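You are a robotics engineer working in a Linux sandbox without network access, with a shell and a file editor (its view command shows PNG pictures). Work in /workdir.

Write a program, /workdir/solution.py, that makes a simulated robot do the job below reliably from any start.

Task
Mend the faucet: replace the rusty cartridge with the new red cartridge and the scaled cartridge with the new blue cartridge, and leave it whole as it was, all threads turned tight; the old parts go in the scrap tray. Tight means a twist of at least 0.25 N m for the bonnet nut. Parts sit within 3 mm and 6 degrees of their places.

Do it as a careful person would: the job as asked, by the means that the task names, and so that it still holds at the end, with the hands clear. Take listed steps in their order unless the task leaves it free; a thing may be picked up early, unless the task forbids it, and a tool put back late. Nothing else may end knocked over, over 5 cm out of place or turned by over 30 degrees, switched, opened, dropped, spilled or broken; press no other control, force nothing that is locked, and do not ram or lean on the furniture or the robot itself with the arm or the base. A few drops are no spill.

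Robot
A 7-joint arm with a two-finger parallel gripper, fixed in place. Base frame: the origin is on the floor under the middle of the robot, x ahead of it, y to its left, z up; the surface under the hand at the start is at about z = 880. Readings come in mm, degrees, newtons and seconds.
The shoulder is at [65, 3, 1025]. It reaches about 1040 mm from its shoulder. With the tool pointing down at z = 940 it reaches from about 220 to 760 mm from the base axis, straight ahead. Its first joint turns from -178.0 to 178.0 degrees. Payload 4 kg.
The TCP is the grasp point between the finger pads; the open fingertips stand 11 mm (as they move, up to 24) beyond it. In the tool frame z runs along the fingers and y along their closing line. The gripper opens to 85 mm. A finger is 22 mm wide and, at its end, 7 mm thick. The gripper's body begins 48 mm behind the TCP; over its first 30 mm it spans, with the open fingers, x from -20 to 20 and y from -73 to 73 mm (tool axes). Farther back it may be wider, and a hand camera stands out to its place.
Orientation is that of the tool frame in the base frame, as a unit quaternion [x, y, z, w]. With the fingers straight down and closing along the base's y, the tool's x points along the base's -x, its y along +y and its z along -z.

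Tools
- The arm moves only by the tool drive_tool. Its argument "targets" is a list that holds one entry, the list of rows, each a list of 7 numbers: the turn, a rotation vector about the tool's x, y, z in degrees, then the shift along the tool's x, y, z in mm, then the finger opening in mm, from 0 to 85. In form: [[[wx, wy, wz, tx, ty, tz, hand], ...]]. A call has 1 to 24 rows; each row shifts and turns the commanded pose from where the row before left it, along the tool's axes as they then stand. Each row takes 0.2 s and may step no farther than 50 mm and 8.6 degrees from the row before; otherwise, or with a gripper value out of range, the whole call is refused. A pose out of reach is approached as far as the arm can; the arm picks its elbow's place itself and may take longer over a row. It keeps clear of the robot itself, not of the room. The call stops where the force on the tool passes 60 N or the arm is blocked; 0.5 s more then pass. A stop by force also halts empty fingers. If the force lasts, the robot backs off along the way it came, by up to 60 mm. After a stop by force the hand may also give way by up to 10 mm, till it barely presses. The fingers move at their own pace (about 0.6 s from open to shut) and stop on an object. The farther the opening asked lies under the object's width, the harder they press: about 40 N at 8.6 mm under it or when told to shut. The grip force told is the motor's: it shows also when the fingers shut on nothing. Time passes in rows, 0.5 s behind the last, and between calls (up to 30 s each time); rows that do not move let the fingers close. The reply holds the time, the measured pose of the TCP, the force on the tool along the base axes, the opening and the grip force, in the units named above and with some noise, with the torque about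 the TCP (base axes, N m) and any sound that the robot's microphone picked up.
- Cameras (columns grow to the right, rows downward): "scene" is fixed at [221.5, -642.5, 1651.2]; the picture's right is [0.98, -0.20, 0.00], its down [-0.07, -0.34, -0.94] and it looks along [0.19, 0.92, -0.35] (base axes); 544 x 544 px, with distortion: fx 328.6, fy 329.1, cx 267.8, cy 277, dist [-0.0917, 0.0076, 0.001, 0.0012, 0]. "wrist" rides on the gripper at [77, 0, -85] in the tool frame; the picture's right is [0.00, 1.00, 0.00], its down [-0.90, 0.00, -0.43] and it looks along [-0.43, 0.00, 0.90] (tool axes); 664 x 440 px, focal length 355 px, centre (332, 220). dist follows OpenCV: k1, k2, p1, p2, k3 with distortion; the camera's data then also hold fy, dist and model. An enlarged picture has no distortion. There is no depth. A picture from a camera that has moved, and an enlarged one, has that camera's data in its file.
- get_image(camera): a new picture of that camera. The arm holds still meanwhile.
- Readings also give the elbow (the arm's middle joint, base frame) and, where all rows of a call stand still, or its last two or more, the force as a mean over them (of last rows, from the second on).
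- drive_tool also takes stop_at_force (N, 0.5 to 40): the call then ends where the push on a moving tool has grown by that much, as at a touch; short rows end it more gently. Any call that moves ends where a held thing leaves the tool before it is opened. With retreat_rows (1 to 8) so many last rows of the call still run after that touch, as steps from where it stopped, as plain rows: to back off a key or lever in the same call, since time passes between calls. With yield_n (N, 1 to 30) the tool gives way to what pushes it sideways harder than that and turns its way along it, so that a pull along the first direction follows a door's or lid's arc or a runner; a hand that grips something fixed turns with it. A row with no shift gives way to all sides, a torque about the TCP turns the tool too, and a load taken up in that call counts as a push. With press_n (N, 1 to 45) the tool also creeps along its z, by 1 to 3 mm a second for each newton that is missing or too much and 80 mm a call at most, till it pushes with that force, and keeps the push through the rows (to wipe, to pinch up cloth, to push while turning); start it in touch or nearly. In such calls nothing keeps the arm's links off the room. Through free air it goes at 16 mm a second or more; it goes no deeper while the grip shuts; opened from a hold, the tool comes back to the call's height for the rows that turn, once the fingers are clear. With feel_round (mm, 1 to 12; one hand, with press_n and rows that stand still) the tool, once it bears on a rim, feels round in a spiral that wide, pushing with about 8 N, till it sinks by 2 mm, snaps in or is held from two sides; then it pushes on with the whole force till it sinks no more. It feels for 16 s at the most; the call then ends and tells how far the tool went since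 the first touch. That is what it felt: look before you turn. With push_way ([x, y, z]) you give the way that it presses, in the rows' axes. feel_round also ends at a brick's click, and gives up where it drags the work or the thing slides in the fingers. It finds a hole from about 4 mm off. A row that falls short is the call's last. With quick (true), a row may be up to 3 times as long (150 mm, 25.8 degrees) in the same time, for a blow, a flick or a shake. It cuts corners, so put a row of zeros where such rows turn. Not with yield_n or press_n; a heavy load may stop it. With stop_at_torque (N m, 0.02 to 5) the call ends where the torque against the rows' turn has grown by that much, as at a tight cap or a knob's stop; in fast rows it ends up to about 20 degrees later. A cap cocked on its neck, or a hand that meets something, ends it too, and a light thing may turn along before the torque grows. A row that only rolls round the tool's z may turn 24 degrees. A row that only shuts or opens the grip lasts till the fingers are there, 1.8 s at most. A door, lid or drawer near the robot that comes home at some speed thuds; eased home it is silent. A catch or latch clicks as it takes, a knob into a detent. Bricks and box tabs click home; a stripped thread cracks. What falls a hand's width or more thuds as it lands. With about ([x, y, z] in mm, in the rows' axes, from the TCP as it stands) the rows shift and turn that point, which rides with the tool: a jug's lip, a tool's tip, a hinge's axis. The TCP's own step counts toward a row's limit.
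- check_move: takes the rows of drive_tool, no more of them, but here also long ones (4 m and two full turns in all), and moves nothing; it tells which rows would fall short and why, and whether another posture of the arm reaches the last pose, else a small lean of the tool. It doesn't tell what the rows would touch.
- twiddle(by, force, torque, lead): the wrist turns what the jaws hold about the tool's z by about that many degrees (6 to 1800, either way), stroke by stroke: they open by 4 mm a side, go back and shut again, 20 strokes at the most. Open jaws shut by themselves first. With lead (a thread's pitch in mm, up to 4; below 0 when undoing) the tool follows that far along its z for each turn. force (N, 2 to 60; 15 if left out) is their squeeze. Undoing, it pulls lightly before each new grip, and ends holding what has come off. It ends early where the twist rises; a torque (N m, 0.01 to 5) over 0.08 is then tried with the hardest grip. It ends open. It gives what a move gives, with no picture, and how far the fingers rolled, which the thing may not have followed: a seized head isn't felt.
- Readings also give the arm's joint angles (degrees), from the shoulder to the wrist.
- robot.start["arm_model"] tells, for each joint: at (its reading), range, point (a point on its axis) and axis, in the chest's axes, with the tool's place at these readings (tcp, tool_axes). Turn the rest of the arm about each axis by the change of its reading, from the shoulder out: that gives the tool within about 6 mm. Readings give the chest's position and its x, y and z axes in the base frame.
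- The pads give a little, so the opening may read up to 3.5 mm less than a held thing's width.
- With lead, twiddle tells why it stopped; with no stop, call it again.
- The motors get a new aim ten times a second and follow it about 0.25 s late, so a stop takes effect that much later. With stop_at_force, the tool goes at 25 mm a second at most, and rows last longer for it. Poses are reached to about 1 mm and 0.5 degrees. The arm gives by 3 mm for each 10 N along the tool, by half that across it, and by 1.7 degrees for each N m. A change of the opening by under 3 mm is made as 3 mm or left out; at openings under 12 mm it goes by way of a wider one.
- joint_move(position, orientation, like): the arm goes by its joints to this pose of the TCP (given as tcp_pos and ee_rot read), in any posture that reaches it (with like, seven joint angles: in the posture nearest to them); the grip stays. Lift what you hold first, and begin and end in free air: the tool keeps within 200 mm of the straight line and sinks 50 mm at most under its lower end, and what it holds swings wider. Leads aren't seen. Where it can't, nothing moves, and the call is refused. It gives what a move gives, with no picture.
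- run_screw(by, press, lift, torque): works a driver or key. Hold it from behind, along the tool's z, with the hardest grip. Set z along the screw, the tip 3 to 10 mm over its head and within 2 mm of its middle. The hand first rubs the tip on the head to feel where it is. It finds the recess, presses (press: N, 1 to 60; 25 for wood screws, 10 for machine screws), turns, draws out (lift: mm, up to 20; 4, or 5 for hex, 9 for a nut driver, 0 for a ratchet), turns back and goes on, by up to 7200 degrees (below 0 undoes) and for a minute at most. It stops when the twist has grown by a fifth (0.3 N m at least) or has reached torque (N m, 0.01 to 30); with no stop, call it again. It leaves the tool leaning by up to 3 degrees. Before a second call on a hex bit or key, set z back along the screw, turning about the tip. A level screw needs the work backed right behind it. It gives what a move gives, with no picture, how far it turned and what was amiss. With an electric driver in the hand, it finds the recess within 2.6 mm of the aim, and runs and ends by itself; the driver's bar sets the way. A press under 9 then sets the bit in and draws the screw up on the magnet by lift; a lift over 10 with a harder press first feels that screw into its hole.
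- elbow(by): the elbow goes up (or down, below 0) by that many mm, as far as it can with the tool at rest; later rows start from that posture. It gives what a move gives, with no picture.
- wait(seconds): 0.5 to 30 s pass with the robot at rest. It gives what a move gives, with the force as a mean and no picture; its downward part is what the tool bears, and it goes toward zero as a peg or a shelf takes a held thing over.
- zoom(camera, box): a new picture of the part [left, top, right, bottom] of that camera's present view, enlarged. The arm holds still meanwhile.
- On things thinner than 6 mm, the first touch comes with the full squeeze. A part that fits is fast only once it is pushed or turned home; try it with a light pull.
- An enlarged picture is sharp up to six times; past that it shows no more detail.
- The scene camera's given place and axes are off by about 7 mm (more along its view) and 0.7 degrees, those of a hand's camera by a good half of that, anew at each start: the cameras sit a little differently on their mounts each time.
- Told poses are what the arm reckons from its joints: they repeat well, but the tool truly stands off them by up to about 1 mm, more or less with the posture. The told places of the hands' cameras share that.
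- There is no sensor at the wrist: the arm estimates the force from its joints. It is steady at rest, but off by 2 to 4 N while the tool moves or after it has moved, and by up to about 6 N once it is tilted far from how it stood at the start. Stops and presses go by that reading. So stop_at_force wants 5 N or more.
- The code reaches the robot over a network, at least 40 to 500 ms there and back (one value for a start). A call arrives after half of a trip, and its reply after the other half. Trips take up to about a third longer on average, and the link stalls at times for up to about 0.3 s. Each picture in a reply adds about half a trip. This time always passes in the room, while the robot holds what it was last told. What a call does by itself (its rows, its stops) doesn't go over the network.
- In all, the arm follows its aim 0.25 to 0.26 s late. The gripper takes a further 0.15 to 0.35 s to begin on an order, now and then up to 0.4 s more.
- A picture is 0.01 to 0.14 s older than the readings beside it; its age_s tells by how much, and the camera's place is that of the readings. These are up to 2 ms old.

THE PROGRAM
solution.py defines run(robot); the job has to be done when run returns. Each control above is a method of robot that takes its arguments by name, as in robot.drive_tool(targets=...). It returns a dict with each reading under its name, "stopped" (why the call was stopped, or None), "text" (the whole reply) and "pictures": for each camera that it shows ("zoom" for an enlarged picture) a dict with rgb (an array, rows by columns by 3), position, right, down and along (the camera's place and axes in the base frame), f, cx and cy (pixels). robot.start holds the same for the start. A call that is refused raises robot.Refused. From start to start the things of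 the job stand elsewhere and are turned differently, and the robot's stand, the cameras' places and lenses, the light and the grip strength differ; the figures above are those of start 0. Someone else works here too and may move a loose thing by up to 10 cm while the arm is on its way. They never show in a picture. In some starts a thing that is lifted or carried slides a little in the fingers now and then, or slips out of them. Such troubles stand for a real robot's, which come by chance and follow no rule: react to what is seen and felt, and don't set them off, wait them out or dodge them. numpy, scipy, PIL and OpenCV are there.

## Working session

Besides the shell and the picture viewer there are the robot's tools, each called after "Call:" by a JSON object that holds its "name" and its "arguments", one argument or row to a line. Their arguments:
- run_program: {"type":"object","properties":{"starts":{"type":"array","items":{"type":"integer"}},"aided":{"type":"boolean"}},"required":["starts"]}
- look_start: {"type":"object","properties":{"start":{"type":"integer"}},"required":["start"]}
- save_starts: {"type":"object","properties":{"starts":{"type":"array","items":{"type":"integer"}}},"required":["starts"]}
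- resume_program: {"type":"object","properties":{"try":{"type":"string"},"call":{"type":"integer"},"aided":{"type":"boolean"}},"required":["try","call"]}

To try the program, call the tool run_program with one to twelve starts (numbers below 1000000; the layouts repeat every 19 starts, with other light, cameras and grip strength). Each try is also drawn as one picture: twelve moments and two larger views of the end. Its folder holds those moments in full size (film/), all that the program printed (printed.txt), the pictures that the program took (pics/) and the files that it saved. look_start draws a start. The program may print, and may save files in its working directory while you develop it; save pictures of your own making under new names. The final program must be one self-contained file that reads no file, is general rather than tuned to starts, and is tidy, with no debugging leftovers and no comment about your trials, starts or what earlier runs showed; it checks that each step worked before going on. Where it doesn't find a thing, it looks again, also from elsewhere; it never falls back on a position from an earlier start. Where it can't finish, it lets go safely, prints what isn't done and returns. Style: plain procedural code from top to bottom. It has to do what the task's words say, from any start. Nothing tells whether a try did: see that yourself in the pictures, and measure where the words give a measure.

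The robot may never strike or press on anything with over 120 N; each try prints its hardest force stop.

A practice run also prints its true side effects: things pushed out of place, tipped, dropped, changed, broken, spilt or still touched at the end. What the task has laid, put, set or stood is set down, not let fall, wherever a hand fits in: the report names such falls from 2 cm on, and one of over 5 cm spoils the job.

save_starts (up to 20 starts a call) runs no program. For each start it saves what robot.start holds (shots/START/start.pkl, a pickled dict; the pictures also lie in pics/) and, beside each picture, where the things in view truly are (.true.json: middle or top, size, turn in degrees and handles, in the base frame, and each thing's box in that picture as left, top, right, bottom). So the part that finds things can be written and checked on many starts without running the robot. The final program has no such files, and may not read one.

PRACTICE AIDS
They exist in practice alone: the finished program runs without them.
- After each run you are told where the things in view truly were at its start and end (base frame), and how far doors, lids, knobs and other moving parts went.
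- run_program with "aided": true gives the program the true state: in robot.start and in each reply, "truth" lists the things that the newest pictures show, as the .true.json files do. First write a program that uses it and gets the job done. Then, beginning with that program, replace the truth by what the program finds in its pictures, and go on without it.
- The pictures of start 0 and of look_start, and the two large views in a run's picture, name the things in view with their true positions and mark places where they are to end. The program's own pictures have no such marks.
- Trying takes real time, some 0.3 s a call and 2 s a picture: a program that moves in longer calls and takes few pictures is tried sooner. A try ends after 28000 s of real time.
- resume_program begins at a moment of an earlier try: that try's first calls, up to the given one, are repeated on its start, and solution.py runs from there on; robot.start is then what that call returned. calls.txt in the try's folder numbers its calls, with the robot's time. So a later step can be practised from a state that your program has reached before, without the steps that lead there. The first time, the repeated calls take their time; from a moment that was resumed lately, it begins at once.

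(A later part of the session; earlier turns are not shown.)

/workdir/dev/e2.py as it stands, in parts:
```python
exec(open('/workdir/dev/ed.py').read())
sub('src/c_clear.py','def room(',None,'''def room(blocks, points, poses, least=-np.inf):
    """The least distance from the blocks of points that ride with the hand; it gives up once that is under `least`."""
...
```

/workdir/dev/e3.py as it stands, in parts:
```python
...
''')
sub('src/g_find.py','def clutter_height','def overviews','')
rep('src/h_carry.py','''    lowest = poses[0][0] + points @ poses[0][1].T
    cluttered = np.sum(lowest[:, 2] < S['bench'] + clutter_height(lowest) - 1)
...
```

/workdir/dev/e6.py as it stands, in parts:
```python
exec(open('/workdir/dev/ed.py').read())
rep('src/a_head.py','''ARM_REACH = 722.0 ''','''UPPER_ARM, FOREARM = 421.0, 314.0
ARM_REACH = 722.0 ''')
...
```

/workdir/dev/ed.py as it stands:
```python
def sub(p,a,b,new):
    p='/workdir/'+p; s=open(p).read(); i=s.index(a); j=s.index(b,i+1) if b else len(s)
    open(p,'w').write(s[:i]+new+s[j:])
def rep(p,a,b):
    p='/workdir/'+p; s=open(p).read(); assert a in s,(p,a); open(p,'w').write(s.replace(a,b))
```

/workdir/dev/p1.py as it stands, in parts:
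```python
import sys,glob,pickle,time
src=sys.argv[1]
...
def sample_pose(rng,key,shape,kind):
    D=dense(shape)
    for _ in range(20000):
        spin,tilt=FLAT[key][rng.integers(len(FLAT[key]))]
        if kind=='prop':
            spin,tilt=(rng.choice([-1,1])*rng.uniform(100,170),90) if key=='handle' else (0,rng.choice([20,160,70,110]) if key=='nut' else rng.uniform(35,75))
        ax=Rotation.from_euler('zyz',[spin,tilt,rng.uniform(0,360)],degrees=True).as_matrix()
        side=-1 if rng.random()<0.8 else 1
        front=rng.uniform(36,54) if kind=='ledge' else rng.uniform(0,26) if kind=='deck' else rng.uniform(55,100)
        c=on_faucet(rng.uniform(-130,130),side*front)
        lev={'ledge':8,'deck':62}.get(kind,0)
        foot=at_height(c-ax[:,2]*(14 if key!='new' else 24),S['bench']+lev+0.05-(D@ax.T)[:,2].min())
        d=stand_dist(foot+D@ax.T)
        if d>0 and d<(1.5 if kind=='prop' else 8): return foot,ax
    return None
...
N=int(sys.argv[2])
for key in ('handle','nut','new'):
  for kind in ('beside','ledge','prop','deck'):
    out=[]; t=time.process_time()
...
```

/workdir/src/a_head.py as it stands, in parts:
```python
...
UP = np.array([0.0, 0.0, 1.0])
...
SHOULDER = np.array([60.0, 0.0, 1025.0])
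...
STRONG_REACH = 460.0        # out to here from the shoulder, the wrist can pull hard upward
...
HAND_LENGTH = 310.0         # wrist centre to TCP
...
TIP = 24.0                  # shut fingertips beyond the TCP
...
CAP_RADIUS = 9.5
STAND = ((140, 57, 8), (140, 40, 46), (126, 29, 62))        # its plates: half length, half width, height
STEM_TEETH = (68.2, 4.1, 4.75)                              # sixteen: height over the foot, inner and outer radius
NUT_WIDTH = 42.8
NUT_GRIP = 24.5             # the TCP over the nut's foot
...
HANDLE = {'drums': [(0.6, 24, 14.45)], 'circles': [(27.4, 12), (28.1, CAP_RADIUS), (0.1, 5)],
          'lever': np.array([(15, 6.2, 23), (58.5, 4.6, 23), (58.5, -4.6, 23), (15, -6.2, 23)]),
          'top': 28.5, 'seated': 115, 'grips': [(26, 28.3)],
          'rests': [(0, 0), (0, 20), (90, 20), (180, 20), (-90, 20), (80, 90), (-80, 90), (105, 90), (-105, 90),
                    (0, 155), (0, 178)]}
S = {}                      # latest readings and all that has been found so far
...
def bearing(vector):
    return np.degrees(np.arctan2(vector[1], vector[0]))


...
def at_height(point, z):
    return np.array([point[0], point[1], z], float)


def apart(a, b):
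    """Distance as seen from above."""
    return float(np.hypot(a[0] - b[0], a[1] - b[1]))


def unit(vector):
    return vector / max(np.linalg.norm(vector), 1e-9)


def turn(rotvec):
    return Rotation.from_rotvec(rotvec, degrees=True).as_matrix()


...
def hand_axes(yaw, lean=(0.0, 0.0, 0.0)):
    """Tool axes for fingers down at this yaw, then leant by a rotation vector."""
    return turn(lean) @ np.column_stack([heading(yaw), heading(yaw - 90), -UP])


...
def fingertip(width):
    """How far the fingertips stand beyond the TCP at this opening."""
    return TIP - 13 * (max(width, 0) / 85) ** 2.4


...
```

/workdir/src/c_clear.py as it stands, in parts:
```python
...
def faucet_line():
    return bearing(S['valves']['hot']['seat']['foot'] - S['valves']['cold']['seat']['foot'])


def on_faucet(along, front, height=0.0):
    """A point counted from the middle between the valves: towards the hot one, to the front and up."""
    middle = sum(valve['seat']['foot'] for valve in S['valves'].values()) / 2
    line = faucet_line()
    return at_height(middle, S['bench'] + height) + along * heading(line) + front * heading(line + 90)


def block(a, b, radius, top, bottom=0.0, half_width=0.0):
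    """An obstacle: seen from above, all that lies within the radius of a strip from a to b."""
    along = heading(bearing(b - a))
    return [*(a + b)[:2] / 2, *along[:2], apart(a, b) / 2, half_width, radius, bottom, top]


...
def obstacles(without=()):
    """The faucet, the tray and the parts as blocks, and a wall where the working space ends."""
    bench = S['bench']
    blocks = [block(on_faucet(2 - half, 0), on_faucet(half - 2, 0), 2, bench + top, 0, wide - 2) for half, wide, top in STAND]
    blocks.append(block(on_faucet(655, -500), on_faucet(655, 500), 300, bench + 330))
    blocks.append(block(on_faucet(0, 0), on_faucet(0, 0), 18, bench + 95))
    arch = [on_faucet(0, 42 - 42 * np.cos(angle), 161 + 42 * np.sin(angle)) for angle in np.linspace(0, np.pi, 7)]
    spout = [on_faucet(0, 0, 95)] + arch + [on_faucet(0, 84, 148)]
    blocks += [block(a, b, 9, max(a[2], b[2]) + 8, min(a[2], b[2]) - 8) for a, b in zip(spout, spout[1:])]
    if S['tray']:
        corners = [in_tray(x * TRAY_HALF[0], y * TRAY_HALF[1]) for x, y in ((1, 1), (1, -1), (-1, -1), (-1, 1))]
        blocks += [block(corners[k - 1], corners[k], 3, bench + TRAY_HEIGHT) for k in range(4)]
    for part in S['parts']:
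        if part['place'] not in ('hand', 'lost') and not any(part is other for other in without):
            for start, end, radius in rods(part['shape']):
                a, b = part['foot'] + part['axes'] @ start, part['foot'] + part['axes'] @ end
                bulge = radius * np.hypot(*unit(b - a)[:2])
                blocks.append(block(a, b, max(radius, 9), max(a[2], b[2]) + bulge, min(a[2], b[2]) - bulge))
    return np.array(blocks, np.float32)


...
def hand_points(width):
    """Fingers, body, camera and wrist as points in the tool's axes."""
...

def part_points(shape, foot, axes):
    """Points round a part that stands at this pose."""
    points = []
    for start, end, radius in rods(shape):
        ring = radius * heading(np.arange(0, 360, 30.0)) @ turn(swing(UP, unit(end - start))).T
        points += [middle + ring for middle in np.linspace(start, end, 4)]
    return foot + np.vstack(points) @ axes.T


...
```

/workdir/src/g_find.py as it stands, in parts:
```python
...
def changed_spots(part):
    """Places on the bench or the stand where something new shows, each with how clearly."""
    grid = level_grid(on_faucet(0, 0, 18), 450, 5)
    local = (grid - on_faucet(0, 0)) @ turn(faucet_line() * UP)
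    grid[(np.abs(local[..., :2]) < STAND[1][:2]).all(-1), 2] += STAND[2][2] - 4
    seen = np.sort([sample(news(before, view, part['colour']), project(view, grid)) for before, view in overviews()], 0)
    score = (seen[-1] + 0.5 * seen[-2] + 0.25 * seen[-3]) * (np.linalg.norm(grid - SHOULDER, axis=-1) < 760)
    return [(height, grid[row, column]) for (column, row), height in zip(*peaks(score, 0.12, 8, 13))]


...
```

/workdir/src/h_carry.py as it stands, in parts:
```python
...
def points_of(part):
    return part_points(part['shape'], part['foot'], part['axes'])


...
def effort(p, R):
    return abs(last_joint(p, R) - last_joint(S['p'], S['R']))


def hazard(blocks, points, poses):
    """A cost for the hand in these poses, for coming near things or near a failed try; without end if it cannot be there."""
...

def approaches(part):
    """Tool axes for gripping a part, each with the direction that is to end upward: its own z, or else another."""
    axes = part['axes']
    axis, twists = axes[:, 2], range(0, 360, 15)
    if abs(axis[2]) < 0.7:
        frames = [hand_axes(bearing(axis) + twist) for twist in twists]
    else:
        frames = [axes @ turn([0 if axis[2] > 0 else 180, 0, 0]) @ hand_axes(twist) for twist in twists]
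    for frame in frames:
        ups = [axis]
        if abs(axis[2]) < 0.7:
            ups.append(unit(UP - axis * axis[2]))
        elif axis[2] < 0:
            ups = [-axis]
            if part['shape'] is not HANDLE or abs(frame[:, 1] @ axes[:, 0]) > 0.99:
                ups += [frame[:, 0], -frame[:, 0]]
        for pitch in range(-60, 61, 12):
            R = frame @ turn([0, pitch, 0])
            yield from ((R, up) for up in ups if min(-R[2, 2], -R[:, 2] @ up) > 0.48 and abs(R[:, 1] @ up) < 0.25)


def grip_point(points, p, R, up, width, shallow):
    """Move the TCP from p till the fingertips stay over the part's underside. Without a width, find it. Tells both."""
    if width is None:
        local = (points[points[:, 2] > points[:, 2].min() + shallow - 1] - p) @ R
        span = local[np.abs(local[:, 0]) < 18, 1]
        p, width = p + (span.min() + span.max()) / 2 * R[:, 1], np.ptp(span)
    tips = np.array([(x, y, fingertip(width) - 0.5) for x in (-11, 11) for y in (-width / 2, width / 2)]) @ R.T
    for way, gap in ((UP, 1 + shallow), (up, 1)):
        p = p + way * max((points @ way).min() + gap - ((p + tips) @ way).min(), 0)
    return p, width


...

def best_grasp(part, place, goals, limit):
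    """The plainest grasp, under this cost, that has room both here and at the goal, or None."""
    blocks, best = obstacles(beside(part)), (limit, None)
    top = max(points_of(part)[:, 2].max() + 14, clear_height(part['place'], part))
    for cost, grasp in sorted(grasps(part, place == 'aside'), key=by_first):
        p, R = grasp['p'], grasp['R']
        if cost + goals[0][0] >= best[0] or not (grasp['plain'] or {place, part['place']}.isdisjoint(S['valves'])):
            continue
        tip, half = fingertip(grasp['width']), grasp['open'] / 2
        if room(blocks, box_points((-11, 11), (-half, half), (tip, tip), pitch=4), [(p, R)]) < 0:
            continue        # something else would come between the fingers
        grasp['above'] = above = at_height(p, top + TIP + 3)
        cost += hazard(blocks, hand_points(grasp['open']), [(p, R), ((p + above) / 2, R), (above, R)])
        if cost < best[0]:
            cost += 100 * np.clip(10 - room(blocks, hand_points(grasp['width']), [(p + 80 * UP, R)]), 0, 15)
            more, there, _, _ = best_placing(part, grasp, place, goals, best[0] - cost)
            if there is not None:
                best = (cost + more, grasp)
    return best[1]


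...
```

```bash
cd /workdir && cat > /tmp/e1.py <<'E'
exec(open('/workdir/dev/ed.py').read())
rep('src/a_head.py',"""STAND = ((140, 57, 8), (140, 40, 46), (126, 29, 62))        # its plates: half length, half width, height
STEM_TEETH = (68.2, 4.1, 4.75)                              # sixteen: height over the foot, inner and outer radius
""","""BASE_PLATE = (0, 138, 55, 0, 8)     # the stand's boxes: middle, half length, half width, bottom, top
TOP_PLATE = (0, 138, 40, 35, 42)
DECK = (0, 126, 29, 42, 62)
STAND = (BASE_PLATE, TOP_PLATE, DECK, (-135, 3, 39, 8, 40), (135, 3, 39, 8, 40))
STEM_TEETH = (68.2, 4.1, 4.75)      # sixteen: height over the foot, inner and outer radius
""")
rep('src/c_clear.py',"""def block(a, b,""",'''def from_faucet(points):
    """How far points lie along the faucet, to its front and over the bench."""
    return np.moveaxis((points - on_faucet(0, 0)) @ turn(faucet_line() * UP), -1, 0)


def block(a, b,''')
rep('src/c_clear.py',"""    blocks = [block(on_faucet(2 - half, 0), on_faucet(half - 2, 0), 2, bench + top, 0, wide - 2) for half, wide, top in STAND]
""","""    blocks = [block(on_faucet(middle + 2 - half, 0), on_faucet(middle + half - 2, 0), 2, bench + top, bench + low, wide - 2)
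              for middle, half, wide, low, top in STAND]
""")
rep('src/g_find.py',"""    local = (grid - on_faucet(0, 0)) @ turn(faucet_line() * UP)
    grid[(np.abs(local[..., :2]) < STAND[1][:2]).all(-1), 2] += STAND[2][2] - 4
""","""    along, front, _ = from_faucet(grid)
    grid[(np.abs(along) < TOP_PLATE[1]) & (np.abs(front) < TOP_PLATE[2]), 2] += DECK[4] - 4
""")
sub('src/h_carry.py','def grip_point(','def best_grasp(','''def tips_clear(points, p, R, up, width, shallow):
    """The TCP, moved from p till the fingertips stay over the part's underside."""
    tips = np.array([(x, y, fingertip(width) - 0.5) for x in (-11, 11) for y in (-width / 2, width / 2)]) @ R.T
    for way, gap in ((UP, 1 + shallow), (up, 1)):
        p = p + way * max((points @ way).min() + gap - ((p + tips) @ way).min(), 0)
    return p


def between_pads(points, p, R):
    """The TCP, moved from p to the middle of what lies in the fingers' way, its width, and whether the pads can hold it."""
    x, y, z = ((points - p) @ R).T
    inside, held = (np.abs(x) < 13) & (z < TIP + 1), (np.abs(x) < 9) & (z < TIP - 3)
    if not held.any():
        return p, 0, False
    width = np.ptp(y[inside])
    return p + (y[inside].min() + width / 2) * R[:, 1], width, 8 < width < 79 and np.ptp(y[held]) > width - 1.5


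def grips(part, R, up, lay, across):
    """Where a hand with these axes may grip a part: a cost, the TCP, the width, and whether it is a mere pinch."""
    shape, foot, axes = part['shape'], part['foot'], part['axes']
    points = part_points(shape, foot, axes, 9)
    by_lever = shape is HANDLE and abs(R[:, 1] @ axes[:, 0]) > 0.7 and abs(axes[2, 2]) < 0.7
    for (index, (height, width)), shallow in product(enumerate(shape['grips']), (0, 10)):
        p, firm = foot + (20 if by_lever else height) * axes[:, 2], True
        if not across:
            p, width, firm = between_pads(points, tips_clear(points, p, R, up, 0, shallow), R)
        if firm:
            yield 600 * index + 150 * shallow, tips_clear(points, p, R, up, width, shallow), width, False
    for height, depth in product(np.linspace(3, shape['top'] - 3, int(shape['top'] / 10) + 1), (4, 10)) if lay else ():
        p = tips_clear(points, foot + height * axes[:, 2] + (depth - TIP) * R[:, 2], R, up, 0, 3)
        p, width, firm = between_pads(points, p, R)
        if firm:
            yield 2500 - 100 * depth, p + (TIP - fingertip(width)) * R[:, 2], width, True


def grasps(part, lay):
    """Ways to grip a part and then to lay it down, or else to stand it up, each with a cost."""
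    shape, foot, axes = part['shape'], part['foot'], part['axes']
    points, tilted = points_of(part), abs(axes[2, 2]) < 0.7
    for R, up in approaches(part):
        along_axis, along_lever = abs(R[:, 1] @ axes[:, 2]), abs(R[:, 1] @ axes[:, 0]) * (shape is HANDLE)
        across = max(along_axis, along_lever) < 0.3
        skewed = not across and max(along_axis, along_lever) < 0.97
        ends_upright, as_it_is = up @ axes[:, 2] > 0.5, up[2] > 0.9 and not tilted
        if (lay and ends_upright and not as_it_is) or (not lay and (skewed or not ends_upright)):
            continue
        stance = (np.zeros(3), np.eye(3))
        if lay:
            spot = points.mean(0) + ((points - points.mean(0)) @ up).min() * up
            level = axes[:, 2] if abs(up @ axes[:, 2]) < 0.5 else axes[:, 1]
            stance = ((spot - foot) @ axes, axes.T @ np.column_stack([level, np.cross(up, level), up]))
        leans = np.degrees(np.arccos(np.clip([-R[2, 2], -R[:, 2] @ up], -1, 1)))
        cost = 15 * leans.sum() + 20 * np.ptp(leans) + 2000 * abs(R[2, 1]) + 1500 * skewed
        cost += 1150 * (along_axis + along_lever) if across else 1000
        cost += 2000 * (1 + part['tries']) * (lay and as_it_is)
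        for more, p, width, pinch in grips(part, R, up, lay, across):
            grasp = {'p': p, 'R': R, 'hold': ((foot - p) @ R, R.T @ axes), 'stance': stance, 'width': width,
                     'plain': across and not (more or lay), 'skewed': skewed, 'pinch': pinch, 'lay': lay}
            more += effort(p, R)
            if shape is HANDLE and part['place'] in S['valves']:
                more += 12 * max(apart(p - HAND_LENGTH * R[:, 2], SHOULDER) - STRONG_REACH, 0)
            for slack in (17, 8):
                yield cost + more + 60 * (17 - slack), dict(grasp, open=min(width + slack, 85))


''')
rep('src/c_clear.py','''def part_points(shape, foot, axes):
    """Points round a part that stands at this pose."""''','''def part_points(shape, foot, axes, rings=4):
    """Points round a part that stands at this pose."""''')
rep('src/c_clear.py',"np.linspace(start, end, 4)]","np.linspace(start, end, rings)]")
rep('src/h_carry.py',"""        grasp['above'] = above = at_height(p, top + TIP + 3)
        cost += hazard(blocks, hand_points(grasp['open']), [(p, R), ((p + above) / 2, R), (above, R)])
""","""        grasp['near'] = near = p - 25 * grasp['pinch'] * R[:, 2]
        grasp['above'] = above = at_height(near, max(top + TIP + 3, near[2]))
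        cost += hazard(blocks, hand_points(grasp['open']), [(q, R) for q in (p, near, (near + above) / 2, above)])
""")
rep('src/h_carry.py',"""[(p + 80 * UP, R)]), 0, 15)""","""[(near + 80 * UP, R)]), 0, 15)""")
E
python3 /tmp/e1.py && time timeout 570 python3 dev/p1.py src 12 v
```

```text
handle beside AbataBaaaaaa fail 0 cpu 1.9
  X 2 [-58.5 -37.2  23. ] z [-0.1 -1.   0. ] x [ 1.  -0.1 -0.2]
  X 3 [-105.5   46.7   23. ] z [0.1 1.  0. ] x [ 1.  -0.1 -0.2]
  X 4 [27.7 37.4 23. ] z [-1.  -0.1 -0. ] x [-0.1  1.  -0.2]
  X 5 [ 98.6 -40.7  23. ] z [-0.4  0.9  0. ] x [-0.9 -0.4 -0.2]
  X 10 [ 3.4 38.9 23. ] z [0.3 1.  0. ] x [ 1.  -0.3 -0.2]
handle ledge ttXXXXttTtXT fail 5 cpu 3.2
handle prop ttatataaaaaa fail 0 cpu 2.7
  X 8 [-33.6   3.7  77. ] z [-0.6 -0.8  0. ] x [-0.8  0.6 -0.2]
  X 10 [63.9  3.7 98.1] z [ 0.2 -0.4 -0.9] x [-0.4  0.8 -0.4]
handle deck tAabattAXtXT fail 2 cpu 2.5
nut beside attabaataata fail 0 cpu 2.3
  X 0 [ 81.5 -36.3  21. ] z [-0.  0. -1.] x [ 0.1 -1.  -0. ]
  X 2 [26.  37.7 21. ] z [-0.  0. -1.] x [ 0.3 -1.  -0. ]
  X 3 [-105.5   46.5   21. ] z [ 0.  0. -1.] x [-0.1 -1.  -0. ]
  X 4 [27.9 37.5 21. ] z [-0. -0. -1.] x [ 1.   0.1 -0. ]
  X 5 [-1.8 43.1 21. ] z [ 0.  0. -1.] x [-0.6 -0.8 -0. ]
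  X 9 [ 86.  -36.1  21. ] z [-0.  0. -1.] x [ 1.  -0.1 -0. ]
  X 10 [ 3.3 38.7 21. ] z [ 0.  0. -1.] x [-0.3 -1.  -0. ]
nut ledge XTXXXXTTtXXT fail 7 cpu 5.8
  X 1 [23.3 74.4 18.8] z [-0.  -0.3  0.9] x [-0.1 -0.9 -0.3]
  X 4 [33.9 71.1 24.6] z [ 0.9 -0.2 -0.3] x [-0.3  0.1 -0.9]
nut prop aXTaXaabtAbb fail 2 cpu 2.3
  X 8 [-102.2   -9.7   74.2] z [0. 0. 1.] x [-0.8  0.6  0. ]
nut deck BAbbAttaXAAB fail 1 cpu 1.9
new beside ataTaaatabat fail 0 cpu 2.4
  X 5 [-45.9  48.8  24.3] z [0.9 0.3 0.2] x [ 0.1  0.1 -1. ]
  X 8 [70.2 50.9 24.3] z [-0.5  0.9  0.2] x [-0.1  0.1 -1. ]
new ledge BATtaXTTXBaT fail 2 cpu 3.5
  X 2 [-121.9  -53.7   32.3] z [0.3 0.6 0.7] x [ 0.3  0.7 -0.7]
  X 4 [36.2 61.4 30.1] z [ 0.7 -0.1  0.6] x [ 0.6 -0.1 -0.8]
  X 5 [ 58.9 -59.   30.6] z [0.7 0.3 0.7] x [ 0.6  0.2 -0.7]
  X 8 [-13.  -56.7  29.8] z [-0.7  0.3  0.6] x [-0.6  0.2 -0.8]
  X 11 [ 67.4 -57.4  33.6] z [0.5 0.3 0.8] x [ 0.7  0.4 -0.6]
new prop aTXbXXbtXbbX fail 5 cpu 1.8
new deck aTaaaTtTTaAB fail 0 cpu 2.6
real	6m35.987s
user	6m34.753s
sys	0m0.515s
```

```bash
cd /workdir && cat > /tmp/e2.py <<'E'
exec(open('/workdir/dev/ed.py').read())
sub('src/h_carry.py','def approaches(','def tips_clear(','''def approaches(part):
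    """Tool axes for gripping a part, each with the direction that is to end upward: its own z, or else another."""
    axes = part['axes']
    axis, frames = axes[:, 2], []
    for twist in range(0, 360, 15):
        level = hand_axes(bearing(axis) + twist)
        own = axes @ turn([0 if axis[2] > 0 else 180, 0, 0]) @ hand_axes(twist)
        if abs(axis[2]) < 0.7:
            frames += [(level, axis), (level, unit(UP - axis * axis[2]))]
        else:
            frames.append((own, axis * np.sign(axis[2])))
        if axis[2] <= -0.7 and (part['shape'] is not HANDLE or abs(own[:, 1] @ axes[:, 0]) > 0.99):
            frames += [(own, own[:, 0]), (own, -own[:, 0])]
        if 0.25 < abs(axis[2]) < 0.99:
            frames.append((level, UP))
    for (frame, up), pitch in product(frames, range(-60, 61, 12)):
        R = frame @ turn([0, pitch, 0])
        if min(-R[2, 2], -R[:, 2] @ up) > 0.48 and abs(R[:, 1] @ up) < 0.25:
            yield R, up


''')
rep('src/h_carry.py',"""    points, tilted = points_of(part), abs(axes[2, 2]) < 0.7
    for R, up in approaches(part):""","""    points = points_of(part)
    for R, up in approaches(part):""")
rep('src/h_carry.py',"""up @ axes[:, 2] > 0.5, up[2] > 0.9 and not tilted""","""up @ axes[:, 2] > 0.9999, up[2] > 0.9 and abs(up @ axes[:, 2]) > 0.25""")
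rep('src/h_carry.py',"""            level = axes[:, 2] if abs(up @ axes[:, 2]) < 0.5 else axes[:, 1]
""","""            level = axes[:, 2] if abs(up @ axes[:, 2]) < 0.95 else axes[:, 1]
            level = unit(level - (level @ up) * up)
""")
E
python3 /tmp/e2.py && sed -i "s/^for key in ('handle','nut','new'):/for key in os.environ.get('K','handle,nut,new').split(','):/; s/  for kind in ('beside','ledge','prop','deck'):/  for kind in os.environ.get('W','beside,ledge,prop,deck').split(','):/; s/^import sys,glob,pickle,time/import sys,glob,pickle,time,os/; s/rng.uniform(36,54)/rng.uniform(44,55)/" dev/p1.py && (K=new timeout 570 python3 dev/p1.py src 12 v > /tmp/o1 & K=handle,nut W=ledge,prop,deck timeout 570 python3 dev/p1.py src 12 v > /tmp/o2; wait; cat /tmp/o1 /tmp/o2)
```

```text
new beside ataTaaatabat fail 0 cpu 2.4
new ledge taatataTTbaA fail 0 cpu 3.7
new prop aTtbTabtAbba fail 0 cpu 2.7
new deck aTaaaTtTTaAB fail 0 cpu 2.8
  X 3 [-105.5   50.7   23. ] z [0.1 1.  0. ] x [ 1.  -0.1 -0.2]
  X 4 [27.7 44.9 23. ] z [-1.  -0.1 -0. ] x [-0.1  1.  -0.2]
  X 10 [ 3.4 45.9 23. ] z [0.3 1.  0. ] x [ 1.  -0.3 -0.2]
handle ledge atBXXTAtTTXT fail 3 cpu 2.7
handle prop ttatataaaaaa fail 0 cpu 2.6
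  X 8 [-33.6   3.7  77. ] z [-0.6 -0.8  0. ] x [-0.8  0.6 -0.2]
handle deck tAabattAXtTT fail 1 cpu 2.8
  X 4 [27.9 44.9 21. ] z [-0. -0. -1.] x [ 1.   0.1 -0. ]
  X 5 [-1.8 48.3 21. ] z [ 0.  0. -1.] x [-0.6 -0.8 -0. ]
  X 10 [ 3.3 45.6 21. ] z [ 0.  0. -1.] x [-0.3 -1.  -0. ]
nut ledge TTTTXXTTTTXT fail 3 cpu 5.8
  X 4 [33.9 71.1 24.6] z [ 0.9 -0.2 -0.3] x [-0.3  0.1 -0.9]
nut prop aTTaXaabtAbb fail 1 cpu 2.9
  X 8 [-102.2   -9.7   74.2] z [0. 0. 1.] x [-0.8  0.6  0. ]
nut deck BAbbAttaXAAB fail 1 cpu 2.2
```

```bash
cd /workdir && grep -H "identify.*handle" runs/0[3-5]*/log.txt | sed -E 's/ +/ /g' | cut -c6-190 | tail -60; grep -h -A1 "fit_anyhow" runs/057_start1307/log.txt | cut -c1-260 | tail -6
```

```text
035_start2/log.txt:1089 1940 identify cold handle [ 263.73 -189.5 898.1 ] -> False lost T[70.0, 172.0, 57.0] yaw-138.0 tilt90 z[37.0, 77.0] cpu10.1
035_start2/log.txt:1097 1960 identify cold handle [ 463.73 -134.5 898.1 ] -> True astray T[70.0, 172.0, 57.0] yaw-138.0 tilt90 z[37.0, 77.0] cpu10.2
035_start2/log.txt:1110 1990 identify cold handle [ 438.4 -112.22 893.24] -> True astray T[70.0, 172.0, 57.0] yaw-138.0 tilt90 z[37.0, 77.0] cpu9.8
035_start2/log.txt:1120 2020 identify cold handle [422.22 -96.3 894.14] -> True astray T[70.0, 172.0, 57.0] yaw-138.0 tilt90 z[37.0, 77.0] cpu10.0
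035_start2/log.txt:1136 2057 identify cold handle [408.67 -85.27 894.37] -> False lost T[70.0, 172.0, 57.0] yaw-138.0 tilt90 z[37.0, 77.0] cpu9.9
035_start3/log.txt: 144 248 identify cold handle [579.79 -94.63 897.95] -> True astray T[575.0, -72.0, 894.0] yaw106.0 tilt180 z[880.0, 908.0] cpu7.6
035_start3/log.txt: 157 285 identify cold handle [581.4 -91.82 895.67] -> True astray T[575.0, -72.0, 894.0] yaw106.0 tilt180 z[880.0, 908.0] cpu8.3
035_start3/log.txt: 169 318 identify cold handle [581.06 -92.84 894.66] -> True astray T[575.0, -72.0, 894.0] yaw106.0 tilt180 z[880.0, 908.0] cpu8.4
035_start3/log.txt: 182 352 identify cold handle [581.23 -92.85 894.75] -> True astray T[575.0, -72.0, 894.0] yaw106.0 tilt180 z[880.0, 908.0] cpu8.1
035_start3/log.txt: 194 384 identify cold handle [580.67 -92.01 894.43] -> True astray T[575.0, -72.0, 894.0] yaw106.0 tilt180 z[880.0, 908.0] cpu8.4
035_start3/log.txt: 205 415 identify cold handle [581.06 -92.34 894.3 ] -> True astray T[575.0, -72.0, 894.0] yaw106.0 tilt180 z[880.0, 908.0] cpu8.2
035_start3/log.txt: 217 448 identify cold handle [581.05 -92.28 894.58] -> True astray T[575.0, -72.0, 894.0] yaw106.0 tilt180 z[880.0, 908.0] cpu8.2
035_start3/log.txt: 231 483 identify cold handle [581.13 -92.47 894.73] -> True astray T[575.0, -72.0, 894.0] yaw106.0 tilt180 z[880.0, 908.0] cpu7.7
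035_start3/log.txt: 242 513 identify cold handle [580.77 -92.51 894.93] -> True astray T[575.0, -72.0, 894.0] yaw106.0 tilt180 z[880.0, 908.0] cpu8.3
035_start3/log.txt: 256 548 identify cold handle [580.9 -92.02 894.11] -> True astray T[575.0, -72.0, 894.0] yaw106.0 tilt180 z[880.0, 908.0] cpu8.1
035_start3/log.txt: 269 582 identify cold handle [580.98 -92.06 894.22] -> True astray T[575.0, -72.0, 894.0] yaw106.0 tilt180 z[880.0, 908.0] cpu8.1
036_start5/log.txt: 611 901 identify hot handle [581.15 105.43 896.45] -> True bench T[594.0, 101.0, 894.0] yaw160.0 tilt0 z[880.0, 908.0] cpu9.1
036_start6/log.txt: 150 219 identify hot handle [ 535.6 -215.34 1020.05] -> True hot T[552.0, -230.0, 1011.0] yaw141.0 tilt0 z[997.0, 1025.0] cpu58.6
037_start24/log.txt: 787 1173 identify cold handle [570.1 70.2 897.85] -> True astray T[589.0, 64.0, 894.0] yaw-7.0 tilt180 z[880.0, 908.0] cpu7.9
037_start24/log.txt: 821 1245 identify cold handle [586.13 56.2 894.1 ] -> True astray T[562.0, 60.0, 894.0] yaw148.0 tilt180 z[880.0, 908.0] cpu7.8
037_start24/log.txt: 858 1312 identify cold handle [596.14 46.21 894.1 ] -> True astray T[580.0, 64.0, 894.0] yaw154.0 tilt180 z[880.0, 908.0] cpu8.5
037_start24/log.txt: 899 1385 identify cold handle [616.14 46.24 894.1 ] -> True astray T[600.0, 62.0, 894.0] yaw152.0 tilt180 z[880.0, 908.0] cpu7.9
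037_start24/log.txt: 937 1452 identify cold handle [626.14 46.26 894.1 ] -> True astray T[610.0, 63.0, 894.0] yaw155.0 tilt180 z[880.0, 908.0] cpu8.2
037_start24/log.txt: 973 1518 identify cold handle [616.13 56.24 894.1 ] -> True astray T[600.0, 71.0, 894.0] yaw149.0 tilt180 z[880.0, 908.0] cpu8.1
037_start24/log.txt:1008 1585 identify cold handle [616.13 56.24 894.1 ] -> True astray T[600.0, 74.0, 894.0] yaw152.0 tilt180 z[880.0, 908.0] cpu8.1
037_start24/log.txt:1044 1651 identify cold handle [616.13 56.24 894.1 ] -> True astray T[598.0, 73.0, 894.0] yaw157.0 tilt180 z[880.0, 908.0] cpu8.2
037_start24/log.txt:1090 1727 identify cold handle [616.13 56.24 894.1 ] -> True astray T[599.0, 70.0, 894.0] yaw145.0 tilt180 z[880.0, 908.0] cpu8.7
037_start24/log.txt:1125 1794 identify cold handle [616.13 56.24 894.1 ] -> True astray T[599.0, 73.0, 894.0] yaw155.0 tilt180 z[880.0, 908.0] cpu9.1
037_start24/log.txt:1164 1865 identify cold handle [616.13 56.24 894.1 ] -> True astray T[600.0, 72.0, 894.0] yaw152.0 tilt180 z[880.0, 908.0] cpu8.9
039_start24/log.txt: 791 1176 identify cold handle [570.1 70.2 897.85] -> True astray T[589.0, 64.0, 894.0] yaw-7.0 tilt180 z[880.0, 908.0] cpu6.8
039_start24/log.txt: 824 1235 identify cold handle [522.04 85.28 894.1 ] -> True astray T[543.0, 85.0, 894.0] yaw1.0 tilt180 z[880.0, 908.0] cpu7.2
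039_start24/log.txt: 862 1300 identify cold handle [488.66 101.85 894.3 ] -> True astray T[479.0, 76.0, 891.0] yaw-108.0 tilt90 z[871.0, 911.0] cpu7.4
039_start24/log.txt: 895 1359 identify cold handle [490.51 80.38 899.43] -> True astray T[505.0, 64.0, 891.0] yaw-46.0 tilt90 z[871.0, 911.0] cpu6.7
039_start24/log.txt: 953 1453 identify cold handle [460.1 135.2 897.85] -> True astray T[480.0, 130.0, 891.0] yaw-10.0 tilt90 z[871.0, 911.0] cpu7.3
039_start24/log.txt: 983 1512 identify cold handle [497.78 99.45 894.13] -> True astray T[479.0, 110.0, 891.0] yaw151.0 tilt90 z[871.0, 911.0] cpu7.7
039_start24/log.txt:1062 1645 identify cold handle [615.1 85.2 897.85] -> True astray T[625.0, 103.0, 894.0] yaw57.0 tilt180 z[880.0, 908.0] cpu7.0
039_start24/log.txt:1098 1706 identify cold handle [562.67 90.06 894.1 ] -> True astray T[584.0, 85.0, 894.0] yaw-13.0 tilt180 z[880.0, 908.0] cpu7.2
044_start10/log.txt: 146 254 identify hot handle [ 608.76 -439.31 897.85] -> True astray T[603.0, -459.0, 891.0] yaw74.0 tilt90 z[871.0, 911.0] cpu7.4
044_start10/log.txt: 181 322 identify hot handle [ 520.46 -425.23 894.15] -> True astray T[496.0, -414.0, 891.0] yaw-20.0 tilt90 z[871.0, 911.0] cpu7.3
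044_start12/log.txt: 138 197 identify cold handle [350.28 200.28 898.1 ] -> True bench T[332.0, 208.0, 894.0] yaw157.0 tilt0 z[880.0, 908.0] cpu7.0
044_start12/log.txt: 523 763 identify cold handle [365.28 220.28 898.1 ] -> True astray T[348.0, 221.0, 905.0] yaw-179.0 tilt178 z[890.0, 920.0] cpu7.6
044_start12/log.txt: 555 826 identify cold handle [451.33 153.88 894.55] -> True astray T[449.0, 128.0, 891.0] yaw-103.0 tilt90 z[871.0, 911.0] cpu8.6
044_start19/log.txt: 138 204 identify hot handle [700.04 185.12 898.15] -> True astray T[688.0, 194.0, 898.0] yaw-42.0 tilt180 z[884.0, 912.0] cpu6.8
044_start19/log.txt: 174 266 identify hot handle [592.62 50.71 894.4 ] -> True astray T[613.0, 55.0, 894.0] yaw-166.0 tilt180 z[880.0, 908.0] cpu6.8
044_start19/log.txt: 208 329 identify hot handle [666.93 27.13 894.6 ] -> True astray T[642.0, 36.0, 891.0] yaw-17.0 tilt90 z[871.0, 911.0] cpu7.6
044_start19/log.txt: 231 375 identify hot handle [662.28 29.96 894.76] -> True astray T[626.0, 48.0, 891.0] yaw-35.0 tilt90 z[871.0, 911.0] cpu7.3
044_start19/log.txt: 264 430 identify hot handle [626.72 7.13 894.74] -> True astray T[606.0, 13.0, 891.0] yaw-16.0 tilt90 z[871.0, 911.0] cpu7.4
044_start19/log.txt: 616 1039 identify hot handle [595.04 -24.88 898.15] -> True astray T[575.0, -34.0, 891.0] yaw16.0 tilt90 z[871.0, 911.0] cpu6.8
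044_start19/log.txt: 651 1098 identify hot handle [628.12 39.21 897.29] -> True astray T[607.0, 38.0, 891.0] yaw1.0 tilt90 z[871.0, 911.0] cpu7.7
044_start24/log.txt: 143 195 identify hot handle [ 581.44 225.29 1019.95] -> True astray T[606.0, 225.0, 1014.0] yaw-177.0 tilt20 z[987.0, 1040.0] cpu43.8
044_start8/log.txt: 129 197 identify hot handle [735.25 -90.27 897.95] -> True astray T[748.0, -81.0, 891.0] yaw-118.0 tilt90 z[871.0, 911.0] cpu7.1
044_start8/log.txt: 160 254 identify hot handle [641.52 -34.69 894.86] -> True astray T[663.0, -40.0, 891.0] yaw165.0 tilt90 z[871.0, 911.0] cpu6.7
045_start62/log.txt: 414 649 identify hot handle [569.96 105.31 898.05] -> True bench T[583.0, 113.0, 894.0] yaw-147.0 tilt0 z[880.0, 908.0] cpu7.0
045_start65/log.txt: 403 632 identify hot handle [570.2 -60.05 897.8 ] -> True bench T[585.0, -71.0, 894.0] yaw156.0 tilt0 z[880.0, 908.0] cpu7.0
045_start70/log.txt: 802 1424 identify cold handle [ 294.26 -109.02 897.8 ] -> True bench T[283.0, -92.0, 894.0] yaw111.0 tilt0 z[880.0, 908.0] cpu9.3
046_start75/log.txt: 172 252 identify hot handle [544.63 245.25 897.95] -> True bench T[534.0, 261.0, 894.0] yaw-64.0 tilt0 z[880.0, 908.0] cpu7.7
046_start77/log.txt: 505 910 identify cold handle [ 35.12 -469.94 897.75] -> True bench T[28.0, -454.0, 894.0] yaw102.0 tilt0 z[880.0, 908.0] cpu7.9
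057_start1307/log.txt:1126 1814 identify cold handle [459.82 -9.73 898. ] -> True astray T[455.0, -27.0, 891.0] yaw-79.0 tilt90 z[871.0, 911.0] cpu8.5
057_start1307/log.txt:1165 1892 identify cold handle [439.82 -14.73 898. ] -> True astray T[448.0, -38.0, 891.0] yaw-81.0 tilt90 z[871.0, 911.0] cpu9.3
057_start1307/log.txt:1198 1959 identify cold handle [486.45 7.54 895.64] -> True astray T[506.0, -4.0, 891.0] yaw-31.0 tilt90 z[871.0, 911.0] cpu8.7
--
1165  1892      fit_anyhow ({} {} {}) {} [439.82 -14.73 898.  ] [880.] -> (0.55 [458.9  -14.28 894.31] ax-80.3/89.3) mid [444.86 -16.71 894.49] z [-0.99 -0.17  0.01] x [ 0.17 -0.97 -0.18] cpu8.9
1165  1892      identify cold handle [439.82 -14.73 898.  ] -> True astray T[448.0, -38.0, 891.0] yaw-81.0 tilt90 z[871.0, 911.0] cpu9.3
--
1198  1959    fit_anyhow ({} {} {}) {} [486.45   7.54 895.64] [880.] -> (0.55 [494.55  19.85 895.01] ax-30.0/89.9) mid [487.42   7.52 894.99] z [-0.5  -0.87 -0.  ] x [ 0.85 -0.49 -0.18] cpu8.5
1198  1959    identify cold handle [486.45   7.54 895.64] -> True astray T[506.0, -4.0, 891.0] yaw-31.0 tilt90 z[871.0, 911.0] cpu8.7
```

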